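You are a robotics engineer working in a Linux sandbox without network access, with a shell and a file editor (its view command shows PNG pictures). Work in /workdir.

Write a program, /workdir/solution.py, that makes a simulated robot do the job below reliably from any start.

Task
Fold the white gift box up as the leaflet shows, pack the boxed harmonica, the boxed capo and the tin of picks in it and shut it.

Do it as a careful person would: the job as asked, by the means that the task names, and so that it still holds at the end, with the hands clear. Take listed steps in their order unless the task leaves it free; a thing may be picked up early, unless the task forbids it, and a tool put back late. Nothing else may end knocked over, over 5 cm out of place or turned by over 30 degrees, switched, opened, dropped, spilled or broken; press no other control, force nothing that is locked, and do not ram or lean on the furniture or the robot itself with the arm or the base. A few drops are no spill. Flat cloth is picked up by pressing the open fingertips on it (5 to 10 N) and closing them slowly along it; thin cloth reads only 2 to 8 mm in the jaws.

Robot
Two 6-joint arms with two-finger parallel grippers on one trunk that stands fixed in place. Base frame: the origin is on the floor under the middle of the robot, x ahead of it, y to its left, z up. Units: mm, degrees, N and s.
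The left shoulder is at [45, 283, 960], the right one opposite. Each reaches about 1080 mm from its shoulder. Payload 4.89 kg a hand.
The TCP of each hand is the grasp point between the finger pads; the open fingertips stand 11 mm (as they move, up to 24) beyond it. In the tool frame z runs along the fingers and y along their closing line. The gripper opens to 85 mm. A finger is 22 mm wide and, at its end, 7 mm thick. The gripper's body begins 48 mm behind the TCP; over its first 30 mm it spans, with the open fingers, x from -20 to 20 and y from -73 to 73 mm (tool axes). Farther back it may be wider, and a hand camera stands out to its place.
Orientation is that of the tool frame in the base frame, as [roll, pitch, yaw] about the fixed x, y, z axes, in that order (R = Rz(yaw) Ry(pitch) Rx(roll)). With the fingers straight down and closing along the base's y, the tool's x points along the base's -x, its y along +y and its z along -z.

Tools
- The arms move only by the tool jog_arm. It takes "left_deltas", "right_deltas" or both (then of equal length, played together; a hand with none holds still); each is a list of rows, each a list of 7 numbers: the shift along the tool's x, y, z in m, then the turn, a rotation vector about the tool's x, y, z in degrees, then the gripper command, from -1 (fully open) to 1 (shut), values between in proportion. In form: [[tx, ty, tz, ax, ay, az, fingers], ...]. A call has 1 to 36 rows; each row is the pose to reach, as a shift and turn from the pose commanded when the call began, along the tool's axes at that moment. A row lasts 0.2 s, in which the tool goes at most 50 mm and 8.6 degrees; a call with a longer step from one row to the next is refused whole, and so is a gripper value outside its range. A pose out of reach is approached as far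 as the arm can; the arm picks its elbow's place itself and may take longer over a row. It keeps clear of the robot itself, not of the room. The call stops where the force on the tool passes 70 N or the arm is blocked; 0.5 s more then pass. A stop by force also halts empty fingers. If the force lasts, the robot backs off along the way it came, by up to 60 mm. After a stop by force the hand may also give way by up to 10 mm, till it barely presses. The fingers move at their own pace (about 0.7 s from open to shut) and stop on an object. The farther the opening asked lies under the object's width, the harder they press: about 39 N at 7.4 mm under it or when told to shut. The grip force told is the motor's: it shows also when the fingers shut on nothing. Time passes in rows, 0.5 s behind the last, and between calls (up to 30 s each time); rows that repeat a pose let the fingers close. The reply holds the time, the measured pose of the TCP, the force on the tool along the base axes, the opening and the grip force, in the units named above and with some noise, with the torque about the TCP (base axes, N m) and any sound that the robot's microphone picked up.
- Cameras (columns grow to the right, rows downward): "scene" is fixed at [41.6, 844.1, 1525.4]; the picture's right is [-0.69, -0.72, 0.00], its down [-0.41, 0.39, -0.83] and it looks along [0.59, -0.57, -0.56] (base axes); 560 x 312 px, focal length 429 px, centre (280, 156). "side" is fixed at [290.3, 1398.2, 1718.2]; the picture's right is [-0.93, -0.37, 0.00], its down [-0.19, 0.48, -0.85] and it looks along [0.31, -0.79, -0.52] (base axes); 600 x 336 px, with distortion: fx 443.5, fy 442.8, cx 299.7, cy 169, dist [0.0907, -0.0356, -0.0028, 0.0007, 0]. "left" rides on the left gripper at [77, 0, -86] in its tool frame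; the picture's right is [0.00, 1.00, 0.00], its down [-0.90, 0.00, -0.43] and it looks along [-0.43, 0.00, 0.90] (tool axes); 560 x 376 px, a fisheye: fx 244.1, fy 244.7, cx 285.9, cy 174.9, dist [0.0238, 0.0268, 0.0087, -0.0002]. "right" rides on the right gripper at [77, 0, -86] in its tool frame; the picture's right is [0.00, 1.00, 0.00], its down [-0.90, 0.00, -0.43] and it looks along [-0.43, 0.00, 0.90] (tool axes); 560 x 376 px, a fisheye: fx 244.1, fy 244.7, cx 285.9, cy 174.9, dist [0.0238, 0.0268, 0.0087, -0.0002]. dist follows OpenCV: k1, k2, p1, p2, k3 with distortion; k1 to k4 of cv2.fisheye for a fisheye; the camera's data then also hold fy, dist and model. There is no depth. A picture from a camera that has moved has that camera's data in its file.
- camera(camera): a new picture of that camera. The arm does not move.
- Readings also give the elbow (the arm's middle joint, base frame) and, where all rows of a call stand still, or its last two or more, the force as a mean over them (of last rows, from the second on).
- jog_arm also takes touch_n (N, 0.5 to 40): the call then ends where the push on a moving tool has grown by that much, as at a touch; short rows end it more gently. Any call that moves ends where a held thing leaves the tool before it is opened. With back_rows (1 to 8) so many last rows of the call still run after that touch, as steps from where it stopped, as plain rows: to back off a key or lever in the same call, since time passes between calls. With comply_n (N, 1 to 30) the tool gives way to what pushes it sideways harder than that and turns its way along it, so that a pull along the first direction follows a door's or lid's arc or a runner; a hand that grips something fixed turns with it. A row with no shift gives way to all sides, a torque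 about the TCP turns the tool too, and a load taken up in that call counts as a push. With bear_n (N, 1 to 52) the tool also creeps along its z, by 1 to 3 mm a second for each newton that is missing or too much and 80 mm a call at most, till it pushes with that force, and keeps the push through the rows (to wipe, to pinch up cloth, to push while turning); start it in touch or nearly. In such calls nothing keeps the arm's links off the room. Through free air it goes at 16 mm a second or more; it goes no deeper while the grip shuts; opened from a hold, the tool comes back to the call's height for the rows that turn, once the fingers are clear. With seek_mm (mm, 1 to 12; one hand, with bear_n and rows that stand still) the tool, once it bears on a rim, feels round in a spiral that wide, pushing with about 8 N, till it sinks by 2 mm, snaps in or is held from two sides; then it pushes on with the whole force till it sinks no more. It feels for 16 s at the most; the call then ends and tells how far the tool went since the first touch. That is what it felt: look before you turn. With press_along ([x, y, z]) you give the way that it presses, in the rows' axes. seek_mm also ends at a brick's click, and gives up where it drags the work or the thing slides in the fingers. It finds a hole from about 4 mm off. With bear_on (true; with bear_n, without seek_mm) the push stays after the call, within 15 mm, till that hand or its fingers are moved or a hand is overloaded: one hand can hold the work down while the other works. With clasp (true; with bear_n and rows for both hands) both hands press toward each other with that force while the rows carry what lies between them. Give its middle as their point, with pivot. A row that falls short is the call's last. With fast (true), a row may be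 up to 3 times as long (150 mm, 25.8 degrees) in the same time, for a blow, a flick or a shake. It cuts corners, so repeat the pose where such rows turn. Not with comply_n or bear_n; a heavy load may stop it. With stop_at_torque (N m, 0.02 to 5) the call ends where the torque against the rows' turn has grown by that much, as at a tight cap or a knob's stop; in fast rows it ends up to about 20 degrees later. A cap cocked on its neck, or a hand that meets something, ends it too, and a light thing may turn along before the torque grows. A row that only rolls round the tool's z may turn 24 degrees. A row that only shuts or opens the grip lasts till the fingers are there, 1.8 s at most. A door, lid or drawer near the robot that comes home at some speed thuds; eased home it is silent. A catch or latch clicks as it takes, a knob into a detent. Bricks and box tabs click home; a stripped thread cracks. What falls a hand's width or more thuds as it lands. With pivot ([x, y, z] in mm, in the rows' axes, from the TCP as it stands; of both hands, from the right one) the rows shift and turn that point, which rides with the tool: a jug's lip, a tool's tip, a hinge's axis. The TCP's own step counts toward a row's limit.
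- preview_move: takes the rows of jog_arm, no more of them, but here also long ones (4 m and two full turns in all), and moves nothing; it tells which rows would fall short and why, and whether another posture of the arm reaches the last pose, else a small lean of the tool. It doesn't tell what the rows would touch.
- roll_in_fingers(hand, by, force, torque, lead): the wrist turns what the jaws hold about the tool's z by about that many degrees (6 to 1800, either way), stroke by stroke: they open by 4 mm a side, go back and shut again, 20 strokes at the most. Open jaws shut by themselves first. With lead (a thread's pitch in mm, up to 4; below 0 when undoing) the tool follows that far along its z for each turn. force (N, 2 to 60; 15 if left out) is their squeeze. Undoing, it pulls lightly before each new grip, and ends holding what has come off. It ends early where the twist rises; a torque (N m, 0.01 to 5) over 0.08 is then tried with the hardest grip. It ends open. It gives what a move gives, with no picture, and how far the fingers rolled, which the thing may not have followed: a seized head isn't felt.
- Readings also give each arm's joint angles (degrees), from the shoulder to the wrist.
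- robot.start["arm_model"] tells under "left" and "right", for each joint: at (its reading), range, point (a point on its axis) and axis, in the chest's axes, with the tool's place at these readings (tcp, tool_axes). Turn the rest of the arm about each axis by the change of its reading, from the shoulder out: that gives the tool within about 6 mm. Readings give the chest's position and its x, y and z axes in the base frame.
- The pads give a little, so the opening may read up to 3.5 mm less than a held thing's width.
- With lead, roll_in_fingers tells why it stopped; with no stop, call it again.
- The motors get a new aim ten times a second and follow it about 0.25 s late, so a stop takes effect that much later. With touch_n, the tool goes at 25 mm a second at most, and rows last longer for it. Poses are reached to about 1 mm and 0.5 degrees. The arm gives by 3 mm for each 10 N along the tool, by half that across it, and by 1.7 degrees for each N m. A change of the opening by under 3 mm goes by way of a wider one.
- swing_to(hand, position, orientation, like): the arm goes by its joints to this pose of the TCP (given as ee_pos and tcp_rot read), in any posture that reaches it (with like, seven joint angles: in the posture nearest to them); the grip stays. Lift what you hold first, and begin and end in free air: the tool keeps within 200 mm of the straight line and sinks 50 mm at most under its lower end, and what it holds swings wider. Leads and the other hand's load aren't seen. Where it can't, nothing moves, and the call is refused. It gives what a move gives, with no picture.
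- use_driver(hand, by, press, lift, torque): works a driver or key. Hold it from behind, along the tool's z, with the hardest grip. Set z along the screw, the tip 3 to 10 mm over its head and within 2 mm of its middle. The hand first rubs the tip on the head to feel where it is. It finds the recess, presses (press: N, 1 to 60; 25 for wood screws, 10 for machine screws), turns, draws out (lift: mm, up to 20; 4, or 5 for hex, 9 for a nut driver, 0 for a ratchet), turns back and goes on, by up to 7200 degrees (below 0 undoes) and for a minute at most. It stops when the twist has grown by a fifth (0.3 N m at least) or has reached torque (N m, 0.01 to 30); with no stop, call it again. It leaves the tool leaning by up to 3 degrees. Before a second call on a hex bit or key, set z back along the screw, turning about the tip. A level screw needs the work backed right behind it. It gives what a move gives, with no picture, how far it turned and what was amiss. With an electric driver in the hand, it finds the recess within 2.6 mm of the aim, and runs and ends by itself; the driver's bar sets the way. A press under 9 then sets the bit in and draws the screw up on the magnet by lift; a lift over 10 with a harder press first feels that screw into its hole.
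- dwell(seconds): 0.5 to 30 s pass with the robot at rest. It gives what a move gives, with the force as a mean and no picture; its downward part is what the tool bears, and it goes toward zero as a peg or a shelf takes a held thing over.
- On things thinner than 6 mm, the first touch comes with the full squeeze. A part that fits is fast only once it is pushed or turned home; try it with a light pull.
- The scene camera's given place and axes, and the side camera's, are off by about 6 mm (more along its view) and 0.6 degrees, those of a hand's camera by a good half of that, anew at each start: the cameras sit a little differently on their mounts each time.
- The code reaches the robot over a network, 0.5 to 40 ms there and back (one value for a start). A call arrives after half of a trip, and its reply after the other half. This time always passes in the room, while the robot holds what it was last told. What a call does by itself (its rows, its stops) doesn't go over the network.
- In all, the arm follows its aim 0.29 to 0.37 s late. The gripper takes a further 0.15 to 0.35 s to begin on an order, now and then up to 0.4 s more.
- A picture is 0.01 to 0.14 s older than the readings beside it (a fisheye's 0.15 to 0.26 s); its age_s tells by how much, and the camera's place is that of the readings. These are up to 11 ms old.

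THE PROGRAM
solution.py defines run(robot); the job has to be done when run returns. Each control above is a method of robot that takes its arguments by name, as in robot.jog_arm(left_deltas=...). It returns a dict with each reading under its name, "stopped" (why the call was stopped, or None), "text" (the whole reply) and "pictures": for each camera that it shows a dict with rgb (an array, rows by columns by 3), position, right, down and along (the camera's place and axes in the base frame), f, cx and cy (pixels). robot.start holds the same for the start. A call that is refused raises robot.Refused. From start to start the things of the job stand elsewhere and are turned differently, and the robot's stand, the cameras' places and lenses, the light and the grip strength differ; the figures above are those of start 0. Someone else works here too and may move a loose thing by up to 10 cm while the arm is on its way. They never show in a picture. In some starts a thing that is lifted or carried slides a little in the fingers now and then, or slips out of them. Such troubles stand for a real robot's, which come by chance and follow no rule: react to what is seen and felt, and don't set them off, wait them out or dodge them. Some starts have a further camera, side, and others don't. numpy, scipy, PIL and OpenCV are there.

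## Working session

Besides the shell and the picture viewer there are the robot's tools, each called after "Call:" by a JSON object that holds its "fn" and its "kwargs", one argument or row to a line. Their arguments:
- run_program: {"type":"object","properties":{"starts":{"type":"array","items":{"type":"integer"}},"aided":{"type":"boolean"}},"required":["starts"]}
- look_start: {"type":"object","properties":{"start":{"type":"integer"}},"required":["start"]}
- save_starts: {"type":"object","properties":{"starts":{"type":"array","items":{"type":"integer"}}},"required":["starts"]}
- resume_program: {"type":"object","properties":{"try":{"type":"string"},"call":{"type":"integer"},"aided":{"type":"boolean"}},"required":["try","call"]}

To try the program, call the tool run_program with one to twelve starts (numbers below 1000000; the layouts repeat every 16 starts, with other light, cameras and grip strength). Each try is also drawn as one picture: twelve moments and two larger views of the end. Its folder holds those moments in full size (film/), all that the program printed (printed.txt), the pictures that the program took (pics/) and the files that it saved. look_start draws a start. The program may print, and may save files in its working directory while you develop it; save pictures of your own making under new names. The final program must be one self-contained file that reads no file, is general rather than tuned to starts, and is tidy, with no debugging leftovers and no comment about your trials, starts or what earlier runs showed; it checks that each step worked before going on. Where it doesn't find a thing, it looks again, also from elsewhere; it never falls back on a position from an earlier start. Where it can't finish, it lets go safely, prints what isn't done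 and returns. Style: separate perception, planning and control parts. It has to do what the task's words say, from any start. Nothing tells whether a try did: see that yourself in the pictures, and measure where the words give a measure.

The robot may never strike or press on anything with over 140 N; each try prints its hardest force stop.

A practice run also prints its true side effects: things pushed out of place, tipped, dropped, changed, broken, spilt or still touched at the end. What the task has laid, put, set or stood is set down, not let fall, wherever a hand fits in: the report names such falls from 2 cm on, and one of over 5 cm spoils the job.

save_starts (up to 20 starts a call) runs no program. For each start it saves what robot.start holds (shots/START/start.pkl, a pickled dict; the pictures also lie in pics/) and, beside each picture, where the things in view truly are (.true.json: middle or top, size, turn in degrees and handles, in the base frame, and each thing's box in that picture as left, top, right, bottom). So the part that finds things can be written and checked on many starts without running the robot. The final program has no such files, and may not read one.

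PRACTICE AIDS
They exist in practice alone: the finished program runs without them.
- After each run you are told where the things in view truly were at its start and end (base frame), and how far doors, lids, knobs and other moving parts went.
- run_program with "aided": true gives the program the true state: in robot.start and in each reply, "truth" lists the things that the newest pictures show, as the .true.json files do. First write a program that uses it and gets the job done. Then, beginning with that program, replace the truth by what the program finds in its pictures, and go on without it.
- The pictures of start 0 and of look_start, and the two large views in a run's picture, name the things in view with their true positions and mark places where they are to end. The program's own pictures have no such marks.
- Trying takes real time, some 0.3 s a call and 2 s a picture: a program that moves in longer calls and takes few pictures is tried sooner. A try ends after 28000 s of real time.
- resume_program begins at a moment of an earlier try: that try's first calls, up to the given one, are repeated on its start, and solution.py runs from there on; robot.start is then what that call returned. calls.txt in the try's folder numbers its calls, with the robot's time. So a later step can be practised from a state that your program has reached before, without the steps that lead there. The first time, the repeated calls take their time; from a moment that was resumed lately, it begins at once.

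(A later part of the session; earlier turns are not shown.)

```bash
cd /workdir; cat dev/parts/00_head.py dev/parts/10_shapes.py dev/parts/20_seeing.py
```

```text
"""Fold the gift box as its leaflet shows, pack the harmonica, capo and tin, and shut it.

The file has five parts: the shapes of the things, perception, planning, control and the job.
Units are mm, degrees, N and s. The box frame has its origin on the table under the middle of
the box's floor, y toward the lid and z up.
"""
from dataclasses import dataclass, field
from itertools import product

import cv2
import numpy as np
from scipy.ndimage import gaussian_filter1d
from scipy.optimize import least_squares
from scipy.spatial.transform import Rotation

HANDS = ("left", "right")
SIDE_OF = {"left": 1, "right": -1}
X, Y, UP = np.eye(3)
DOWN = np.diag([-1.0, 1.0, -1.0])  # fingers straight down, closing along y


class Unfinished(Exception):
    """A step of the job could not be done."""


def vec(*values):
    return np.array(values, float)


def unit(vectors):
    return vectors / (np.linalg.norm(vectors, axis=-1, keepdims=True) + 1e-12)


def cos(degrees):
    return np.cos(np.radians(degrees))


def sin(degrees):
    return np.sin(np.radians(degrees))


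def turn(rotation_vector):
    return Rotation.from_rotvec(rotation_vector, degrees=True).as_matrix()


def turn_between(start, end):
    """The rotation vector, in the axes of start, that leads to end."""
    return Rotation.from_matrix(start.T @ end).as_rotvec(degrees=True)


def wrap(angle, period=360):
    return (angle + period / 2) % period - period / 2


@dataclass(frozen=True)
class Frame:
    """A place and heading on the table."""

    x: float = 0.0
    y: float = 0.0
    z: float = 0.0
    yaw: float = 0.0

    @property
    def origin(self):
        return vec(self.x, self.y, self.z)

    @property
    def axes(self):
        c, s = cos(self.yaw), sin(self.yaw)
        return np.array([[c, -s, 0], [s, c, 0], [0, 0, 1]])

    def to_base(self, points):
        return np.asarray(points) @ self.axes.T + self.origin

    def from_base(self, points):
        return (np.asarray(points) - self.origin) @ self.axes

    def moved(self, x=0.0, y=0.0, yaw=0.0, z=0.0):
        return Frame(self.x + x, self.y + y, self.z + z, self.yaw + yaw)


# ---------------------------------------------------------------------------- shapes

CARD = 2.8
NEAR, FAR = -1, 1
FRONT, BACK = -1, 1
MIDDLE = vec(0, 74, 0)  # of the flat blank


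@dataclass(frozen=True)
class Panel:
    """A piece of the flat blank: what it hangs on, a point of that crease, the way out, its outline."""

    parent: str
    crease: tuple
    outward: tuple
    outline: tuple


def paired(part, side):
    return f"{'near' if side == NEAR else 'far'} {part}"


def ear_of(side, end):
    return paired("front ear" if end == FRONT else "back ear", side)


def blank_panels():
    def symmetric(*half):
        return (*half, *((-x, y) for x, y in half[::-1]))

    panels = {
        "floor": Panel("", (0, 0), (0, 1), symmetric((81.5, -86.5), (81.5, 86.5))),
        "front wall": Panel("floor", (0, -86.5), (0, -1), symmetric((81, -86.5), (81, -139.5))),
        "wall top": Panel("front wall", (0, -139.5), (0, -1), symmetric((79, -139.5), (79, -146.3))),
        "inner wall": Panel("wall top", (0, -146.3), (0, -1), symmetric(
            (77, -146.3), (74.5, -196), (60, -196), (60, -199), (27, -199), (27, -196))),
        "back wall": Panel("floor", (0, 86.5), (0, 1), symmetric((79.7, 86.5), (79.7, 139.7))),
        "lid": Panel("back wall", (0, 139.7), (0, 1), symmetric((77, 139.7), (77, 302.8))),
        "flap": Panel("lid", (0, 302.8), (0, 1), symmetric((71, 302.8), (60, 347))),
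    }
    wing = ((77, 147.5), (86, 149.5), (96, 156), (107, 170), (121, 195), (121, 279), (77, 296))
    ear = ((83, 83), (131, 83), (131, 125), (121.5, 142.7), (83, 142.7))
    for side in (NEAR, FAR):
        panels[paired("side", side)] = Panel("floor", (81.5 * side, 0), (side, 0), tuple(
            (x * side, y) for x, y in ((81.5, -83), (132.7, -83), (132.7, 83), (81.5, 83))))
        panels[paired("wing", side)] = Panel("lid", (77 * side, 237), (side, 0), tuple((x * side, y) for x, y in wing))
        for end in (FRONT, BACK):
            panels[ear_of(side, end)] = Panel(paired("side", side), (106.5 * side, 83 * end), (0, end), tuple(
                (x * side, y * end) for x, y in ear))
    return panels


PANELS = blank_panels()


def lineage(name):
    """The panel and all that it hangs on."""
    return [name, *lineage(PANELS[name].parent)] if name else []


@dataclass
class Box:
    """Where the box stands and how far each crease is folded."""

    frame: Frame
    angles: dict = field(default_factory=dict)
    _placements: tuple = field(default=None, repr=False)

    def with_angles(self, angles):
        return Box(self.frame, {**self.angles, **angles})

    def placements(self):
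        """For each panel, the rotation and shift that take it from the flat blank into the box frame."""
        if self._placements is None:
            placed = {"": (np.eye(3), CARD / 2 * UP)}
            for name, panel in PANELS.items():
                rotation, shift = placed[panel.parent]
                (x, y), crease = panel.outward, vec(*panel.crease, 0)
                fold = turn(self.angles.get(name, 0) * vec(y, -x, 0))
                placed[name] = rotation @ fold, shift + rotation @ (crease - fold @ crease)
            self._placements = tuple(map(np.array, zip(*map(placed.get, PANELS))))
        return self._placements

    def place(self, numbers, points):
        """Where these points of the flat blank are, each on the panel of its number."""
        rotations, shifts = self.placements()
        return np.einsum("nij,nj->ni", rotations[numbers], points) + shifts[numbers]

    def spot(self, name, reach):
        """The point of a panel at this reach from its crease, the way out and the way its inside faces."""
        panel = PANELS[name]
        rotation, shift = (part[list(PANELS).index(name)] for part in self.placements())
        outward = rotation @ vec(*panel.outward, 0)
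        return rotation @ vec(*panel.crease, 0) + shift + reach * outward, outward, rotation[:, 2]


@dataclass(frozen=True)
class Item:
    """A thing to pack: its width, length and height, and the colour of its wrapping."""

    name: str
    size: tuple
    hue: float
    hue_range: float
    saturation: float


HARMONICA = Item("harmonica", (31, 105, 21), 357, 20, 0.3)
CAPO = Item("capo", (36, 75, 18), 45, 15, 0.38)
TIN = Item("tin of picks", (44, 44, 17), 172, 30, 0.12)
ITEMS = (TIN, HARMONICA, CAPO)


# ---------------------------------------------------------------------------- perception

TABLE_HEIGHTS = range(680, 821, 20)
BLOOM = 0.6  # pixels by which white card looks wider than it is
MOUNT_SPREAD = vec(3.5, 3.5, 3.5, 0.4, 0.4, 0.4)


class Picture:
    """A picture of a hand's fisheye camera."""

    def __init__(self, hand, data):
        self.hand = hand
        self.rgb = np.asarray(data["rgb"], np.float32)
        self.light = self.rgb.mean(axis=2)
        self.focal, self.centre, self.bend = vec(data["f"], data["fy"]), vec(data["cx"], data["cy"]), vec(*data["dist"])
        self.given = vec(*data["position"]), np.column_stack([data["right"], data["down"], data["along"]])
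        self.position, self.axes = self.given
        self.cast = np.ones(3, np.float32)

    def set_mount(self, mount):
        """Correct the camera's given pose by a shift and a turn in its own axes."""
        position, axes = self.given
        self.position, self.axes = position + axes @ mount[:3], axes @ turn(mount[3:])

    def project(self, points):
        local = (np.asarray(points) - self.position) @ self.axes
        radius = np.hypot(local[..., 0], local[..., 1]) + 1e-9
        angle = np.arctan2(radius, local[..., 2])
        bent = angle * np.polyval([*self.bend[::-1], 1], np.minimum(angle, 1.3) ** 2)
        return self.centre + self.focal * local[..., :2] * (bent / radius)[..., None]

    def on_level(self, pixels, height):
        """The points at this height that the pixels show."""
        lens = np.array([[self.focal[0], 0, self.centre[0]], [0, self.focal[1], self.centre[1]], [0, 0, 1]])
        flat = cv2.fisheye.undistortPoints(np.reshape(pixels, (-1, 1, 2)).astype(float), lens, self.bend)
        rays = np.column_stack([flat[:, 0], np.ones(len(flat))]) @ self.axes.T
        return self.position + rays * ((height - self.position[2]) / rays[:, 2])[:, None]


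def sampled(image, pixels):
    """The image at a grid of pixels, black outside of it."""
    pixels = pixels.astype(np.float32)
    return cv2.remap(image, pixels[..., 0], pixels[..., 1], cv2.INTER_LINEAR)


def level_grid(xs, ys, height):
    return np.stack([*np.meshgrid(xs, ys, indexing="ij"), np.full((len(xs), len(ys)), height)], axis=-1)


class Blank:
    """The flat blank as a map of its panels and as points along their rims."""

    CORNER = vec(-150, -220)

    def __init__(self):
        self.map = np.full((590, 300), -1, np.int16)
        for number, panel in enumerate(PANELS.values()):
            cv2.fillPoly(self.map, [np.round((panel.outline - self.CORNER) * 16).astype(np.int32)], number, shift=4)
        rims = [(number, *rim) for number, panel in enumerate(PANELS.values()) for rim in self._rim(panel)]
        self.panel, self.point, self.outward = map(np.array, zip(*rims))
        beyond = self.point[:, None] + self.outward[:, None] * vec(2, 4, 7)[:, None]
        self.is_cut = (self.panel_at(beyond) < 0).all(axis=1)

    def panel_at(self, points):
        """The number of the panel at each point, or -1."""
        cells = np.round(np.clip(points[..., :2] - self.CORNER, 0, (299, 589))).astype(int)
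        return self.map[cells[..., 1], cells[..., 0]]

    @staticmethod
    def _rim(panel):
        corners = np.array([(*corner, 0) for corner in panel.outline], float)
        following = np.roll(corners, -1, axis=0)
        winding = np.sign(np.cross(corners, following)[:, 2].sum())
        for start, end in zip(corners, following):
            length = np.linalg.norm(end - start)
            along, count = (end - start) / length, int((length - 2) // 5)
            for place in length / 2 + 5 * (np.arange(count) - (count - 1) / 2):
                yield start + place * along, winding * np.cross(along, UP)


BLANK = Blank()


def find_blank(pictures, heights=TABLE_HEIGHTS):
    """The frame of the flat blank to within a few mm, by sliding its shape over the table."""
    cell, half = 6, 52
    xs, ys = np.arange(150, 1450, cell), np.arange(-800, 800, cell)
    offsets = level_grid(*[np.arange(-half, half + 1) * cell] * 2, 0)
    shapes = {}
    for yaw in range(-180, 180, 4):
        inside = (BLANK.panel_at(Frame(yaw=yaw).from_base(offsets) + MIDDLE) >= 0).astype(np.float32)
        outer = cv2.dilate(inside, np.ones((5, 5))) - inside
        inner = inside - cv2.erode(inside, np.ones((5, 5)))
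        shapes[yaw] = (inner / inner.sum() + inside / inside.sum()) / 2 - outer / outer.sum()
    best_score, best = 0.45, None
    for height in heights:
        lights = np.array([sampled(p.light, p.project(level_grid(xs, ys, height))) for p in pictures])
        white = np.clip((lights / np.percentile(lights, 99) - 0.55) / 0.25, 0, 1)
        white = (white.sum(axis=0) / np.maximum((lights > 50).sum(axis=0), 1)).astype(np.float32)
        for yaw, shape in shapes.items():
            _, score, _, (column, row) = cv2.minMaxLoc(cv2.matchTemplate(white, shape, cv2.TM_CCORR))
            if score > best_score:
                origin = Frame(xs[row + half], ys[column + half], height, yaw).to_base(-MIDDLE)
                best_score, best = score, Frame(*origin, yaw)
    return best


class Edges:
    """The rims of a box that a picture should show.

    Card that faces up is lighter than standing card or the table. So each rim has a polarity:
    1 where the light falls across it, -1 where it rises, 0 where only the colour may change.
    """

    def __init__(self, box, picture, names=PANELS):
        self.picture = picture
        rotations, shifts = box.placements()
        eyes = np.einsum("pij,pi->pj", rotations, box.frame.from_base(picture.position) - shifts)
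        faces = np.vstack([rotations[:, :, 2] * np.sign(eyes[:, 2:]), np.zeros(3)])  # the last is the background
        chosen = np.flatnonzero(np.isin(BLANK.panel, [list(PANELS).index(name) for name in names]))
        panel, outward, is_cut = BLANK.panel[chosen], BLANK.outward[chosen], BLANK.is_cut[chosen]
        sight = unit(eyes[panel] - BLANK.point[chosen])
        to_face = np.outer(np.sign(sight[:, 2]), UP) * CARD / 2
        aside = unit(np.cross(np.cross(UP, outward), sight)) * np.sign(sight[:, 2:])

        def first_met(points):
            """The first other panel on the line of sight through each point, and whether it lies before the point."""
            ends = np.einsum("pij,pni->pnj", rotations, box.place(panel, points) - shifts[:, None])
            share = eyes[:, 2:] / (eyes[:, 2:] - ends[..., 2] + 1e-9)
            numbers = np.arange(len(PANELS))[:, None]
            met = BLANK.panel_at(eyes[:, None] + share[..., None] * (ends - eyes[:, None])) == numbers
            share = np.where(met & (share > 0) & (numbers != panel), share, np.inf)
            return np.where(np.isinf(share.min(axis=0)), -1, share.argmin(axis=0)), share.min(axis=0) < 0.99

        rim = BLANK.point[chosen] + to_face
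        hidden = first_met(rim - 3 * outward - aside)[1]
        next_to, beyond = (first_met(rim + distance * aside)[0] for distance in (3, 6))
        contrast = np.maximum(faces[panel, 2], 0) - np.maximum(faces[beyond, 2], 0)
        polarity = np.sign(contrast) * (np.abs(contrast) > 0.45)
        shows_cut = (sight * outward).sum(axis=1) > 0
        rim -= 2 * to_face * (shows_cut & is_cut & (polarity < 1))[:, None]
        in_corner = ~is_cut & (beyond >= 0) & (sight[:, 2] > 0)
        rim += 3 * outward * (in_corner * np.where(polarity > 0, -1, 0))[:, None]
        distinct = (next_to == beyond) & ((faces[panel] * faces[beyond]).sum(axis=1) < 0.8)
        keep = ~hidden & distinct & (np.abs(sight[:, 2]) > 0.1) & ~(in_corner & (polarity < 1))
        self.panel, self.flat, self.polarity = panel[keep], rim[keep], polarity[keep]
        self.weight = np.where(in_corner | (polarity == 0), 0.25, 0.5)[keep]
        self.start = self.pixels(box)
        along = self.pixels(box, np.cross(outward[keep], UP)) - self.start
        across = unit(along[:, ::-1] * (1, -1))
        self.across = across * np.sign((across * (self.pixels(box, aside[keep]) - self.start)).sum(axis=1))[:, None]

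    def pixels(self, box, offset=0):
        return self.picture.project(box.frame.to_base(box.place(self.panel, self.flat + offset)))

    def steepness(self, reach):
        """The offsets in pixels across the rims, and how sharply the picture changes at each; 0 on the black hands."""
        offsets = np.arange(-reach - 4, reach + 4.1, 0.5)
        if not len(self.panel):
            return offsets[8:-8], np.zeros((0, len(offsets) - 16))
        colours = sampled(self.picture.rgb, self.start[:, None] + self.across[:, None] * offsets[:, None])
        light, polarity = colours.mean(axis=2), self.polarity[:, None]
        fall, tint = (-4 * gaussian_filter1d(channel, 1.6, axis=1, order=1)[:, 8:-8]
                      for channel in (light, colours[..., 0] - colours[..., 2]))
        sides = np.array([np.maximum(light[:, :-16], light[:, 4:-12]), np.minimum(light[:, 12:-4], light[:, 16:])])
        plausible = (sides.min(axis=0) > np.maximum(0.2 * sides.max(axis=0), 36)) & (sides.max(axis=0) > 55 + 35 * np.abs(polarity))
        change = np.where(polarity == 0, np.hypot(fall, 1.5 * tint), polarity * fall)
        return offsets[8:-8], plausible * (np.maximum(change, 0) / (light.max(axis=1, keepdims=True) + 20) + 1e-3)

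    def search(self, reach):
        """Find each rim in the picture, within this many pixels."""
        offsets, steep = self.steepness(reach + 0.5)
        offsets, before, peak, after = offsets[1:-1], steep[:, :-2], steep[:, 1:-1], steep[:, 2:]
        is_peak = (peak > 0.06) & (peak >= before) & (peak >= after) & (np.minimum(before, after) > 0)
        merit = is_peak * (np.minimum(peak, 0.25) * (1 - 0.5 * (offsets / reach) ** 2) + 0.3 * peak)
        best = np.arange(len(merit)), merit.argmax(axis=1)
        self.found, self.in_view = is_peak[best], (peak > 0).any(axis=1)
        self.offset = (offsets + 0.25 * (after - before) / np.maximum(2 * peak - before - after, 1e-6))[best]
        return self

    def misses(self, box, bloom):
        """How many pixels the found rims lie outside of those of this box."""
        return (self.offset - bloom * self.polarity - ((self.pixels(box) - self.start) * self.across).sum(axis=1))[self.found]


@dataclass
class Fit:
    """A box as fitted, the number of rim points that it meets, and their share of those in view."""

    box: Box
    met: int
    share: float

    @property
    def is_good(self):
        return self.met >= 70 and self.share >= 0.45


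def fit_edges(pictures, model, spread, reaches, names=PANELS):
    """Fit model(values) -> box to the pictures; the values are expected within about spread of zero."""
    spread = np.append(spread, 0.25)
    values = np.zeros(len(spread))
    for reach in reaches:
        box = model(values[:-1])
        edges = [Edges(box, picture, names).search(reach) for picture in pictures]
        weights = np.concatenate([rims.weight[rims.found] for rims in edges])

        def misses(trial):
            box = model(trial[:-1])
            return np.concatenate([rims.misses(box, BLOOM + trial[-1]) for rims in edges])

        def cost(trial):
            off = misses(trial) / (0.25 + reach / 8)
            return np.concatenate([weights * np.sign(off) * np.sqrt(np.log1p(off ** 2)), trial / spread])

        values = least_squares(cost, values, x_scale=spread, max_nfev=15).x
    met = int((np.abs(misses(values)) < 1.2).sum())
    return Fit(model(values[:-1]), met, met / (sum(rims.in_view.sum() for rims in edges) + 1))


def calibrate(pictures, frame, height_spread):
    """Find the flat blank exactly, and with it how the two cameras sit on their hands."""
    mounts = {}

    def model(values):
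        mounts.update(zip(HANDS, values[4:].reshape(2, 6)))
        for picture in pictures:
            picture.set_mount(mounts[picture.hand])
        return Box(frame.moved(*values[:4]))

    return fit_edges(pictures, model, [10, 10, 3, height_spread, *MOUNT_SPREAD, *MOUNT_SPREAD], (14, 10, 6, 3, 2)), mounts


def search_frame(box, pictures, names, span):
    """The box, moved by up to span to where its rims best part white from dark."""
    steps = np.linspace(-span, span, 2 * int(span / 6) + 1)
    shifts = level_grid(steps, steps, 0).reshape(-1, 1, 3)
    edges = [Edges(box, picture, names) for picture in pictures]
    best_score, best = -np.inf, box
    for yaw in np.linspace(-span / 4, span / 4, 2 * int(span / 12) + 1):
        frame, score = box.frame.moved(yaw=yaw), np.zeros(len(shifts))
        for rims in (rims for rims in edges if len(rims.panel)):
            pixels = rims.picture.project(frame.to_base(box.place(rims.panel, rims.flat)) + shifts)
            inside, outside = (sampled(rims.picture.light, pixels + way * 4 * rims.across) for way in (-1, 1))
            fall = rims.polarity * (inside - outside) / (np.maximum(inside, outside) + 1)
            score += np.where(fall < 0.78, np.clip(fall, 0, 0.3), 0).sum(axis=1)
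        if score.max() > best_score:
            best_score, best = score.max(), Box(frame.moved(*shifts[score.argmax(), 0, :2]), box.angles)
    return best


def lit_area(box, picture):
    """A picture of how far the card that the camera would see faces up."""
    rotations, shifts = box.placements()
    points = box.place(BLANK.panel, BLANK.point)
    pixels = np.round(picture.project(box.frame.to_base(points))).astype(np.int32)
    eye = box.frame.from_base(picture.position)
    lit = np.zeros(picture.light.shape, np.float32)
    for number in sorted(range(len(PANELS)), key=lambda number: points[BLANK.panel == number, 2].mean()):
        normal = rotations[number, :, 2]
        facing_up = normal[2] * np.sign(normal @ (eye - shifts[number]))
        cv2.fillPoly(lit, [pixels[BLANK.panel == number]], float(np.clip(2 * facing_up - 0.6, 0, 1)))
    return lit


def search_angles(box, pictures, ranges, names):
    """The box with the creases at the angles that best explain the light areas and the named panels' rims."""
    whiteness = [np.clip((picture.light / np.percentile(picture.light, 98) - 0.56) / 0.12, -1, 1) * (picture.light > 40)
                 for picture in pictures]

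    def score(candidate):
        steep = np.concatenate([Edges(candidate, picture, names).steepness(1.5)[1].max(axis=1) for picture in pictures])
        areas = sum((lit_area(candidate, picture) * white).sum() for picture, white in zip(pictures, whiteness))
        return np.clip(steep, 0, 0.2).sum() / (len(steep) + 15) + areas / 8000

    def best_of(choices):
        return max((box.with_angles(dict(zip(ranges, angles))) for angles in product(*choices)), key=score)

    step = 2 if len(ranges) == 1 else 5
    box = best_of(np.arange(low, high + 1, step) for low, high in ranges.values())
    return best_of(box.angles[name] + np.arange(1 - step, step) for name in ranges)


def track_box(box, pictures, ranges, span=0):
    """Find the box anew. The creases in ranges may lie anywhere in theirs; the others have moved little."""
    def refined(box, creases, reaches, names):
        def model(values):
            angles = {name: box.angles[name] + change for name, change in zip(creases, values[3:])}
            return Box(box.frame.moved(*values[:3]), {**box.angles, **angles})

        return fit_edges(pictures, model, [4, 4, 1.5] + [2] * len(creases), reaches, names)

    carried = [name for name in PANELS if set(ranges) & set(lineage(name))]
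    steady = [name for name in PANELS if name not in carried]
    if span:
        box = search_frame(box, pictures, steady, span)
    box = refined(box, [], (9, 5), steady).box
    if ranges:
        box = search_angles(box, pictures, ranges, carried)
    return refined(box, [name for name, angle in box.angles.items() if abs(angle) > 4 or name in ranges], (5, 3, 2), PANELS)


def colour_cast(pictures, blank):
    """The tint that a camera gives to the grey table around the blank."""
    points = blank.frame.to_base((BLANK.point + 25 * BLANK.outward)[BLANK.is_cut])
    colours = np.concatenate([sampled(picture.rgb, picture.project(points[None]))[0] for picture in pictures])
    colours = colours[colours.mean(axis=1) > 50]
    return np.median(colours / colours.mean(axis=1, keepdims=True), axis=0) if len(colours) else np.ones(3, np.float32)


class Table:
    """Where the table top is bare, and where its near edge runs."""

    CELL = 4
    XS, YS = np.arange(400, 1200, CELL), np.arange(-700, 700, CELL)

    def __init__(self, pictures, blank):
        self.height = blank.frame.z
        self.grid = grid = level_grid(self.XS, self.YS, self.height)
        covered = (BLANK.panel_at(blank.frame.from_base(grid)) >= 0).astype(np.uint8)
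        around = (cv2.dilate(covered, np.ones((31, 31))) > cv2.dilate(covered, np.ones((7, 7)))) & (grid[..., 0] > blank.frame.x)
        bare_votes, other_votes = np.zeros((2, *covered.shape))
        for picture in pictures:
            colours = cv2.blur(sampled(picture.rgb, picture.project(grid)), (2, 2))
            light = colours.mean(axis=2)
            tint = colours / (light[..., None] + 1)
            steep = picture.position[2] - self.height > 0.6 * np.linalg.norm(grid - picture.position, axis=2)
            shown = cv2.erode(((light > 42) & steep).astype(np.uint8), np.ones((3, 3))) > 0
            if (around & shown).sum() > 300:
                bare = np.linalg.norm(tint - np.median(tint[around & shown], axis=0), axis=2) < 0.09
                bare &= light < 1.45 * np.median(light[around & shown])
                bare_votes += bare & shown
                other_votes += ~bare & shown
        self.bare = bare_votes > 0.4 * other_votes
        self.other = (other_votes > 0) & ~self.bare & (covered == 0)

    def near_edge(self):
        """The x of the edge that faces the robot, or None."""
        starts = [self.XS[row] - self.CELL / 2
                  for bare, other in zip(self.bare.T, self.other.T) for row in range(6, len(bare) - 8)
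                  if bare[row:row + 8].all() and other[row - 6:row].all() and not bare[:row].sum() > 10]
        return float(np.median(starts)) if len(starts) > 20 else None

    def things_besides(self, sightings, edge):
        """Points of the table that are taken by anything but the blank and these items."""
        other = cv2.morphologyEx(self.other.astype(np.uint8), cv2.MORPH_OPEN, np.ones((5, 5))) > 0
        return self.grid[other & ~self._under(sightings, 20) & (self.grid[..., 0] > edge + 10)]

    def room_without(self, gone, added):
        """A function that tells how far points are from anything but bare table, after some items have moved."""
        bare = (self.bare | self._under(gone, 12)) & ~self._under(added, 0)
        room = cv2.distanceTransform(bare.astype(np.uint8), cv2.DIST_L2, 5) * self.CELL

        def room_at(points):
            cells = np.clip((points - self.grid[0, 0])[:, :2] / self.CELL, 0, np.subtract(room.shape, 1))
            return room[tuple(np.round(cells).astype(int).T)]

        return room_at

    def forget(self, sighting):
        self.bare |= self._under([sighting], 12)

    def _under(self, sightings, margin):
        under = np.zeros_like(self.bare)
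        for sighting in sightings:
            under |= (np.abs(sighting.frame.from_base(self.grid)[..., :2]) < vec(*sighting.size[:2]) / 2 + margin).all(axis=2)
        return under


@dataclass
class Sighting:
    """An item as it lies: the middle of its foot, its width, length and height, and how well that fits."""

    frame: Frame
    size: tuple
    misfit: float = 0.0

    def corners(self):
        return self.frame.to_base(np.array(list(np.ndindex(2, 2, 2))) * self.size - vec(*self.size[:2], 0) / 2)


def coloured_patches(picture, item):
    """The outlines of the patches that have the item's colour."""
    colours = cv2.GaussianBlur(picture.rgb / picture.cast, (0, 0), 0.7)
    hue, saturation, value = cv2.cvtColor(colours, cv2.COLOR_RGB2HSV).transpose(2, 0, 1)
    mask = (np.abs(wrap(hue - item.hue)) < item.hue_range) & (saturation * value > item.saturation * (value + 15))
    mask = cv2.morphologyEx(mask.astype(np.uint8), cv2.MORPH_CLOSE, np.ones((5, 5)))
    outlines, _ = cv2.findContours(mask, cv2.RETR_EXTERNAL, cv2.CHAIN_APPROX_SIMPLE)
    return [outline[:, 0].astype(float) for outline in outlines if cv2.contourArea(outline) > 120]


def find_item(picture, item, level):
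    """The item where it lies on this level, on whichever face, or None."""
    directions = np.array([(cos(angle), sin(angle)) for angle in range(0, 360, 10)]).T
    sightings = []
    for outline in coloured_patches(picture, item):
        extent = (outline @ directions).max(axis=0) + 0.5
        for height in set(item.size):
            width, length = sorted(np.delete(item.size, item.size.index(height)).tolist())
            ground = picture.on_level(outline, level + 0.6 * height)[:, :2]
            (x, y), sides, yaw = cv2.minAreaRect(ground.astype(np.float32))
            if not (0.7 * length < max(sides) < length + 2.5 * height and 0.7 * width < min(sides) < width + 2.5 * height):
                continue

            def misses(place):
                corners = Sighting(Frame(*place[:2], level, place[2]), (width, length, height)).corners()
                return (picture.project(corners) @ directions).max(axis=0) - extent

            fit = min((least_squares(misses, (x, y, yaw + more), loss="soft_l1") for more in (0, 90)), key=lambda fit: fit.cost)
            frame = Frame(*fit.x[:2], level, wrap(fit.x[2], 180))
            misfit = np.sqrt(np.mean(fit.fun ** 2)) * np.linalg.norm(frame.origin - picture.position) / picture.focal[0]
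            sightings.append(Sighting(frame, (width, length, height), misfit * (1 if height == item.size[2] else 1.5)))
    return min((sighting for sighting in sightings if sighting.misfit < 3.3), key=lambda s: s.misfit, default=None)


def best_sighting(pictures, item, level):
    """The sighting that is nearest and fits best, or None."""
    sightings = [((1 + sighting.misfit) * np.linalg.norm(picture.position - sighting.frame.origin) ** 2, sighting)
                 for picture in pictures if (sighting := find_item(picture, item, level))]
    return min(sightings, key=lambda pair: pair[0], default=(0, None))[1]
```

```bash
cd /workdir; cat dev/parts/25_eyes.py dev/parts/30_planning.py dev/parts/40_hands.py dev/parts/45_bench.py
```

```text
class Eyes:
    """Takes pictures with the hands' cameras and keeps what is known about their mounts and colours."""

    def __init__(self, robot):
        self.robot = robot
        self.mounts = {hand: np.zeros(6) for hand in HANDS}
        self.casts = {hand: np.ones(3, np.float32) for hand in HANDS}

    def take(self, hand):
        return self.corrected(Picture(hand, self.robot.camera(camera=hand)["pictures"][hand]))

    def corrected(self, picture):
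        picture.set_mount(self.mounts[picture.hand])
        picture.cast = self.casts[picture.hand]
        return picture


# ---------------------------------------------------------------------------- planning

TIP = 24  # from the TCP to the end of the shut fingers
FINGER = 11  # half of a finger's width
PAD_GIVE = 0.9  # by which a fingertip sinks in at a light touch
FULL_OPENING = 85
EDGE_TO_MIDDLE = 95  # so that the near side and wing overhang the table and can be lifted from below
WORK_ROOM = ((30, -232, 386), (180, -150, 300))  # half width, front and back of what the fingers need
PACKED_AT = {TIN: (19, 45), HARMONICA: (-27, 0), CAPO: (25, -28)}


def attitude(yaw=0, x=0, y=0):
    """Fingers down and turned by yaw, then leaned about x and about y."""
    return turn(y * Y) @ turn(x * X) @ turn(yaw * UP) @ DOWN


def lengthwise(hand, lean=0):
    """Fingers closing across the box, with the camera and any lean toward the arm's own side."""
    return attitude(-90 * SIDE_OF[hand], -lean * SIDE_OF[hand])


def heading(axes):
    """The yaw of an attitude."""
    return np.degrees(np.arctan2(-axes[1, 0], -axes[0, 0]))


def spare_reach(hand, tip, axes):
    """How much farther the arm could stretch at this pose in the base frame."""
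    side, fingers = SIDE_OF[hand], axes[:, 2]
    wrist = tip - 266 * fingers - vec(60, 420 * side, 960)
    heading = np.degrees(np.arctan2(wrist[1], wrist[0]) + side * np.arcsin(134 / np.hypot(*wrist[:2])))
    ahead = vec(cos(heading), sin(heading), 0)
    wrist = wrist - 100 * unit(np.cross(fingers, np.cross(UP, ahead)))
    return 817 - np.hypot(wrist @ ahead, wrist[2])


def lean_to_reach(hand, frame, tip, axes):
    """By how much the fingers have to point away from the robot for the arm to get there."""
    return next((lean for lean in range(30)
                 if spare_reach(hand, frame.to_base(tip), turn(-lean * Y) @ frame.axes @ axes) > 10), 30)


def within_reach(hand, frame, tip, axes):
    return frame.axes.T @ turn(-lean_to_reach(hand, frame, tip, axes) * Y) @ frame.axes @ axes


def against(point, normal, axes):
    """Where the tip is when the shut fingers just touch a face at this point."""
    corners = np.array([(x, side * y, z) for x in (-FINGER, FINGER) for side in (-1, 1)
                        for y, z in ((6.5, 0), (11, -6))]) @ axes.T
    heights = corners @ normal
    weights = np.exp(heights.min() - heights)
    contact = weights @ corners / weights.sum()
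    return point - contact + normal * (contact @ normal - heights.min())


def behind(box, name, reach, axes):
    """The pose at which the shut fingers touch a panel's outside."""
    point, _, inside = box.spot(name, reach)
    return against(point - CARD / 2 * inside, -inside, axes), axes


def finger_length(opening):
    """How far the fingers end beyond the TCP."""
    return 11 + 57 * (np.sqrt(1 - (opening / 114 - 0.1045) ** 2) - 0.766)


def length_of(name):
    panel = PANELS[name]
    return max((np.array(panel.outline) - panel.crease) @ panel.outward)


def bending_tip(name, angle, slant):
    """Where a finger that leans out by slant has to be to hold a panel of the flat blank at this angle."""
    crease, out, _ = Box(Frame()).spot(name, 0)
    way, outside = out * cos(angle) + UP * sin(angle), out * sin(angle) - UP * cos(angle)
    shaft, face = out * sin(slant) + UP * cos(slant), out * cos(slant) - UP * sin(slant)
    if angle <= 90 - slant:
        corner = crease + (length_of(name) - 1.5) * way + CARD / 2 * outside - 10 * shaft
    else:
        corner = crease + (length_of(name) - 9) * way + CARD / 2 * outside + UP
    tip = corner + FINGER * face
    return tip if slant > 20 else np.maximum(tip, vec(-np.inf, -np.inf, 4.4))


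def ear_tip(side, end, angle, axes):
    """Where the fingers have to be to hold the ear of a standing side at this angle."""
    way, outside = vec(-side * sin(angle), end * cos(angle), 0), vec(side * cos(angle), end * sin(angle), 0)
    girth = np.abs(outside @ axes) @ vec(FINGER, 8.5, 0)
    return vec(81.5 * side, 83 * end, 7.5) + 34 * way + (CARD / 2 + girth) * outside


def front_angles(wall, roll):
    """The front wall at this angle, with the inner wall rolled by that much over its two creases."""
    return {"front wall": wall, "wall top": 0.55 * roll, "inner wall": 0.45 * roll}


def rolling_pad(box, wall, roll):
    """Where the end of an upright finger has to be to hold the front like that."""
    box = box.with_angles(front_angles(wall, roll))
    if wall + roll > 90:
        return behind(box, "inner wall", 36, DOWN)[0]
    edge, _, inside = box.spot("inner wall", 48)
    return np.maximum(edge - CARD / 2 * inside - vec(0, 11, 18), vec(-np.inf, -np.inf, 1.5))


def leading_pad_at(point, opening):
    """The pose of the upright hand whose finger on the lid's side ends at this point."""
    return point - vec(0, opening / 2, TIP - finger_length(opening)), DOWN, opening


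def straddling(box, lid, opening=80):
    """The open hand across the back corner: one finger behind the back wall, the other on the lid."""
    lower = vec(0, 86.5 + CARD / 2, 32)
    crease, way, inside = box.with_angles({"back wall": 90, "lid": lid}).spot("lid", 0)
    gap = crease - CARD / 2 * inside - lower
    across = gap + way * (np.sqrt((gap @ way) ** 2 - gap @ gap + opening ** 2) - gap @ way)
    axes = attitude(x=-np.degrees(np.arctan2(across[2], -across[1])))
    return lower + across / 2 + axes[:, 2] * (TIP - finger_length(opening)), axes, opening


def frames_between(start, end, count):
    return [start.moved(*share * (end.origin - start.origin)[:2], share * wrap(end.yaw - start.yaw))
            for share in np.linspace(0, 1, count)]


def is_square(frame, goal):
    return abs(frame.x - goal.x) < 3.5 and abs(frame.yaw) < 1.2


def strokes(start, goal):
    """Where the pushes end that take the flat blank to its goal: one runs along it, one squares it."""
    middle = start.to_base(MIDDLE)
    squared = Frame(goal.x, middle[1] + (goal.x - middle[0]) * np.tan(np.radians(start.yaw / 2)) - MIDDLE[1], goal.z)
    shift = start.axes[:2, 1] * (goal.y - squared.y)
    if np.linalg.norm(shift) < 9:
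        return [] if is_square(start, goal) else [squared]
    if is_square(start, goal):
        return [start.moved(*shift)]
    return [start.moved(*shift), goal] if middle[0] + shift[0] > goal.x - 25 else [squared, goal]


def pushers(start, end):
    """For each hand that takes part in a stroke, where its tip touches the blank's rim, and the way out there."""
    x, y, _ = start.from_base(end.origin)
    if abs(x) < 0.1 and start.yaw == end.yaw:
        return {"right": (vec(0, -202.5, 0), -Y)} if y > 0 else {"left": (vec(0, 353.5, 0), Y)}
    rims = {}
    for hand, (half_width, along) in zip(HANDS, ((121, 237), (132.7, -55))):
        way = (end.to_base(along * Y) - start.to_base(along * Y)) @ (start.axes + end.axes)[:, 0]
        side = FAR if way < 0 else NEAR
        rims[hand] = vec(side * (half_width + FINGER), along, 0), side * X
    return rims


def footprint(sighting, beside, ahead):
    """Points that cover an item's foot and a margin beside it and off its ends."""
    half_width, half_length = sighting.size[0] / 2 + beside, sighting.size[1] / 2 + ahead
    points = level_grid(np.linspace(-half_width, half_width, 7), np.linspace(-half_length, half_length, 11), 0)
    return sighting.frame.to_base(points.reshape(-1, 3))


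def in_the_way(points, start, end):
    """For each point, whether the blank passes over it on its way or the fingers need that place."""
    x, y, _ = end.from_base(points).T
    needed = [(np.abs(x) < half_width) & (front < y) & (y < back) for half_width, front, back in WORK_ROOM]
    ends = strokes(start, end)
    for before, after in zip([start, *ends], ends):
        fingers = [tip + 5 * out for tip, out in pushers(before, after).values()]
        for frame in frames_between(before, after, 8):
            local = frame.from_base(points)
            needed += [BLANK.panel_at(local) >= 0, *(np.abs(local - tip)[:, :2].max(axis=1) < 18 for tip in fingers)]
    return np.any(needed, axis=0)


def items_in_the_way(places, start, end):
    return [item for item, place in places.items() if in_the_way(footprint(place, 8, 8), start, end).any()]


def choose_work_place(table, edge, blank, places):
    """Squarely at the table's edge, clear of other things, and where the fewest items have to give way."""
    others = table.things_besides(places.values(), edge)

    def cost(frame):
        return 3 * in_the_way(others, blank, frame).sum() + 100 * len(items_in_the_way(places, blank, frame)) + abs(frame.y + 80)

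    return min((Frame(edge + EDGE_TO_MIDDLE, y, blank.z) for y in range(-115, -49, 5)), key=cost)


def choose_aside(hand, place, room, start, end):
    """The nearest bare spot within reach where an item is out of the way."""
    shifts = level_grid(*[np.arange(-200, 201, 10)] * 2, 0).reshape(-1, 3)
    for shift in sorted(shifts, key=np.linalg.norm):
        aside = Sighting(place.frame.moved(*shift[:2]), place.size)
        if (room(footprint(aside, 20, 8)).min() > 4 and not in_the_way(footprint(aside, 18, 18), start, end).any()
                and lean_to_reach(hand, aside.frame, 6 * UP, DOWN) < 4):
            return aside
    return None


def is_in_box(place, box):
    return bool((np.abs(box.frame.from_base(place.frame.origin)[:2]) < 85).all())


def lies_well(place, box):
    """Whether an item is on the box's floor and clear of the wings' way down."""
    return bool((np.abs(box.frame.from_base(place.corners())) < (72, 77, 48)).all())


def hand_for(place, box):
    return "left" if box.frame.from_base(place.frame.origin)[1] > 90 else "right"


def choose_grip(hand, place, room):
    """The item's frame and size as the hand takes it: the fingers close along that frame's x."""
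    width, length, height = place.size
    turns = (0, 90) if width == length else (0,)
    frame = max((place.frame.moved(yaw=more) for more in turns),
                key=lambda frame: min(room(frame.to_base(np.outer((-1, 1), X) * (width / 2 + 14))).min(), 20))
    middle = 45 * SIDE_OF[hand]
    return Sighting(frame.moved(yaw=middle + wrap(frame.yaw - middle, 180) - frame.yaw), place.size)


def lid_summit(box):
    """The highest point of the lid with its wings and flap."""
    points = box.place(BLANK.panel, BLANK.point)
    return points[points[:, 2].argmax()]


# ---------------------------------------------------------------------------- control

TRIES = 4
ROW_TIME = 0.2
ROWS_PER_CALL = 36
ROW_TURN = 8.3


class Hands:
    """Leads the fingertips along paths and reads what they feel.

    A path is a list of (tip, axes) or (tip, axes, opening) in some frame. The tip is where the
    fingers end when they are shut.
    """

    def __init__(self, robot):
        self.robot = robot
        self.reading = robot.start
        self.aim = {hand: self.pose(hand) for hand in HANDS}
        self.opening = {hand: min(self.width(hand), FULL_OPENING) for hand in HANDS}
        self.heard = []

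    def pose(self, hand, frame=Frame()):
        axes = Rotation.from_euler("xyz", self.reading[f"{hand}_tcp_rot"], degrees=True).as_matrix()
        tip = self.reading[f"{hand}_ee_pos"] + TIP * axes[:, 2]
        return frame.from_base(tip), frame.axes.T @ axes

    def tip(self, hand, frame=Frame()):
        return self.pose(hand, frame)[0]

    def force(self, hand, frame=Frame()):
        force = self.reading.get(f"{hand}_mean force", self.reading[f"{hand}_wrist_force"])
        return np.asarray(force) @ frame.axes

    def width(self, hand):
        return self.reading[f"{hand}_gripper_width"]

    def move(self, hand, frame, path, **options):
        return self.move_together(frame, {hand: path}, **options)

    def move_together(self, frame, paths, speed=200, rest=0, **feel):
        """Play the paths side by side, then rest for some rows. True unless the robot stopped them."""
        steps = self._steps(frame, paths, speed * ROW_TIME)
        steps += steps[-1:] * rest
        for first in range(0, len(steps), ROWS_PER_CALL):
            part = steps[first:first + ROWS_PER_CALL]
            rows = {f"{hand}_deltas": [self._row(hand, *step[hand]) for step in part] for hand in paths}
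            self._take(self.robot.jog_arm(**rows, **feel))
            stopped = self.reading["stopped"]
            for hand in paths:
                tip, axes, self.opening[hand] = part[-1][hand]
                self.aim[hand] = self.pose(hand) if stopped or "bear_n" in feel else (tip, axes)
            self._trust_free_hands()
            if stopped:
                return False
        return True

    def stay(self, hand, rows=3, opening=None, **feel):
        """Keep the pose, to feel the mean force or to work the fingers."""
        opening = self.opening[hand] if opening is None else opening
        return self.move(hand, Frame(), [(*self.aim[hand], opening)], rest=rows - 1, **feel)

    def wait(self, seconds):
        while seconds > 0:
            self._take(self.robot.dwell(seconds=float(np.clip(seconds, 0.5, 30))))
            seconds -= 30

    def _take(self, reading):
        self.reading = reading
        self.heard += [line for line in reading["text"].splitlines() if line.startswith("heard")]

    def _trust_free_hands(self):
        """A hand that nothing pushes is where it was told to be, whatever the bookkeeping says."""
        for hand in HANDS:
            if np.linalg.norm(self.force(hand)) < 2.5 and np.linalg.norm(self.tip(hand) - self.aim[hand][0]) > 3.5:
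                self.aim[hand] = self.pose(hand)

    def _steps(self, frame, paths, stride):
        now = {hand: (*self.aim[hand], self.opening[hand]) for hand in paths}
        steps = []
        for index in range(max(map(len, paths.values()))):
            goal = {}
            for hand, path in paths.items():
                tip, axes, *opening = path[min(index, len(path) - 1)]
                goal[hand] = (frame.to_base(tip), frame.axes @ axes, opening[0] if opening else now[hand][2])
            shift = {hand: goal[hand][0] - now[hand][0] for hand in paths}
            twist = {hand: turn_between(now[hand][1], goal[hand][1]) for hand in paths}
            count = 1 + int(max(max(np.linalg.norm(shift[hand]) / stride, np.linalg.norm(twist[hand]) / ROW_TURN)
                                for hand in paths))
            for share in np.arange(1, count + 1) / count:
                steps.append({hand: (now[hand][0] + share * shift[hand], now[hand][1] @ turn(share * twist[hand]),
                                     goal[hand][2]) for hand in paths})
            now = goal
        return steps

    def _row(self, hand, tip, axes, opening):
        tip0, axes0 = self.aim[hand]
        shift = (tip - TIP * axes[:, 2] - tip0 + TIP * axes0[:, 2]) @ axes0
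        fingers = np.clip(1 - 2 * opening / FULL_OPENING, -1, 1)
        return [float(value) for value in (*shift / 1000, *turn_between(axes0, axes), fingers)]


class Bench:
    """The hands, the eyes and what is known of the things, with the moves that all steps share.

    Poses are in the box frame unless another frame is given.
    """

    def __init__(self, robot):
        self.hands, self.eyes = Hands(robot), Eyes(robot)
        self.box = self.table = self.holder = None
        self.places = {}

    def angle(self, name):
        return self.box.angles.get(name, 0)

    def tip(self, hand):
        return self.hands.tip(hand, self.box.frame)

    def force(self, hand):
        return self.hands.force(hand, self.box.frame)

    def go(self, hand, path, **options):
        return self.hands.move(hand, self.box.frame, path, **options)

    def reachable(self, hand, tip, axes, *opening):
        return (tip, within_reach(hand, self.box.frame, tip, axes), *opening)

    def clear_height(self, hand):
        """A height at which the fingertips pass over what stands on this hand's side."""
        return max(110, lid_summit(self.box)[2] + 30) if hand == "left" else 110

    def make_room(self, hand, y):
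        """Take the other hand away from where this one is going, unless it is holding the box."""
        other = HANDS[1 - HANDS.index(hand)]
        if other != self.holder and SIDE_OF[other] * (self.tip(other)[1] - y) < 150:
            self.travel(other, vec(0, y + 190 * SIDE_OF[other], max(160, self.clear_height(other))), lengthwise(other), FULL_OPENING)

    def travel(self, hand, tip, axes, opening, height=None, frame=None):
        """Go up, across and down to a pose through free air."""
        if frame:
            tip, axes = self.box.frame.from_base(frame.to_base(tip)), self.box.frame.axes.T @ frame.axes @ axes
        self.make_room(hand, tip[1])
        height = height or self.clear_height(hand)
        start, start_axes = self.hands.pose(hand, self.box.frame)
        up, over = (vec(*point[:2], max(point[2], height)) for point in (start, tip))
        path = [self.reachable(hand, up, start_axes), self.reachable(hand, over, axes, opening), self.reachable(hand, tip, axes)]
        if abs(heading(axes) - heading(start_axes)) > 120:
            path.insert(1, self.reachable(hand, (up + over) / 2, attitude((heading(axes) + heading(start_axes)) / 2)))
        if not self.go(hand, path, rest=1):
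            raise Unfinished(f"the {hand} hand met something on its way")

    def touch_down(self, hand, point, axes):
        """Lower the shut fingers onto a point. Gives by how much they stopped above it."""
        resting = against(point, UP, axes)[2]
        above = np.inf
        for _ in range(TRIES):
            self.go(hand, [(vec(*point[:2], resting - 6), axes)], speed=20, touch_n=3)
            before, above = above, self.tip(hand)[2] - resting
            if above < 1.5 or before - above < 0.7:
                break
        return above

    def hold(self, hand, point, force, lean=30):
        """Pin the box down with the shut fingers; the push stays while the other hand works."""
        self.let_go()
        axes = within_reach(hand, self.box.frame, point, lengthwise(hand, lean))
        self.travel(hand, point + 20 * UP, axes, 0)
        if abs(self.touch_down(hand, point, axes)) > 8:
            raise Unfinished("the box is not under the hand that should hold it")
        self.holder = hand
        self.hands.stay(hand, 17, bear_n=force, bear_on=True, press_along=(-self.hands.aim[hand][1][2]).tolist())
        if self.force(hand)[2] < 0.6 * force:
            raise Unfinished("the box cannot be held down")

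    def let_go(self):
        if self.holder:
            tip, axes = self.hands.pose(self.holder)
            self.hands.move(self.holder, Frame(), [(tip + 45 * UP, axes)], rest=1)
            self.hands.aim[self.holder] = self.hands.pose(self.holder)
            self.holder = None

    def look(self, hand, y, ranges=None):
        """Look down on the box and bring its place and the angles in ranges up to date."""
        height = max(160, self.clear_height(hand))
        for x, back, up in ((0, 0, 0), (-40, 0, 25), (0, 50, 50)):
            self.travel(hand, vec(x, y + back * SIDE_OF[hand], height + up), lengthwise(hand), FULL_OPENING)
            if self.glance(ranges):
                return
        raise Unfinished("the box cannot be made out")

    def glance(self, ranges=None):
        """Bring the box up to date from where the raised hands are. False if it does not show well enough."""
        pictures = [self.eyes.take(hand) for hand in HANDS if self.tip(hand)[2] > 120]
        for span in (0, 36, 110):
            fit = track_box(self.box, pictures, ranges or {}, span)
            if fit.is_good:
                self.box = fit.box
                return True
        return False
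```

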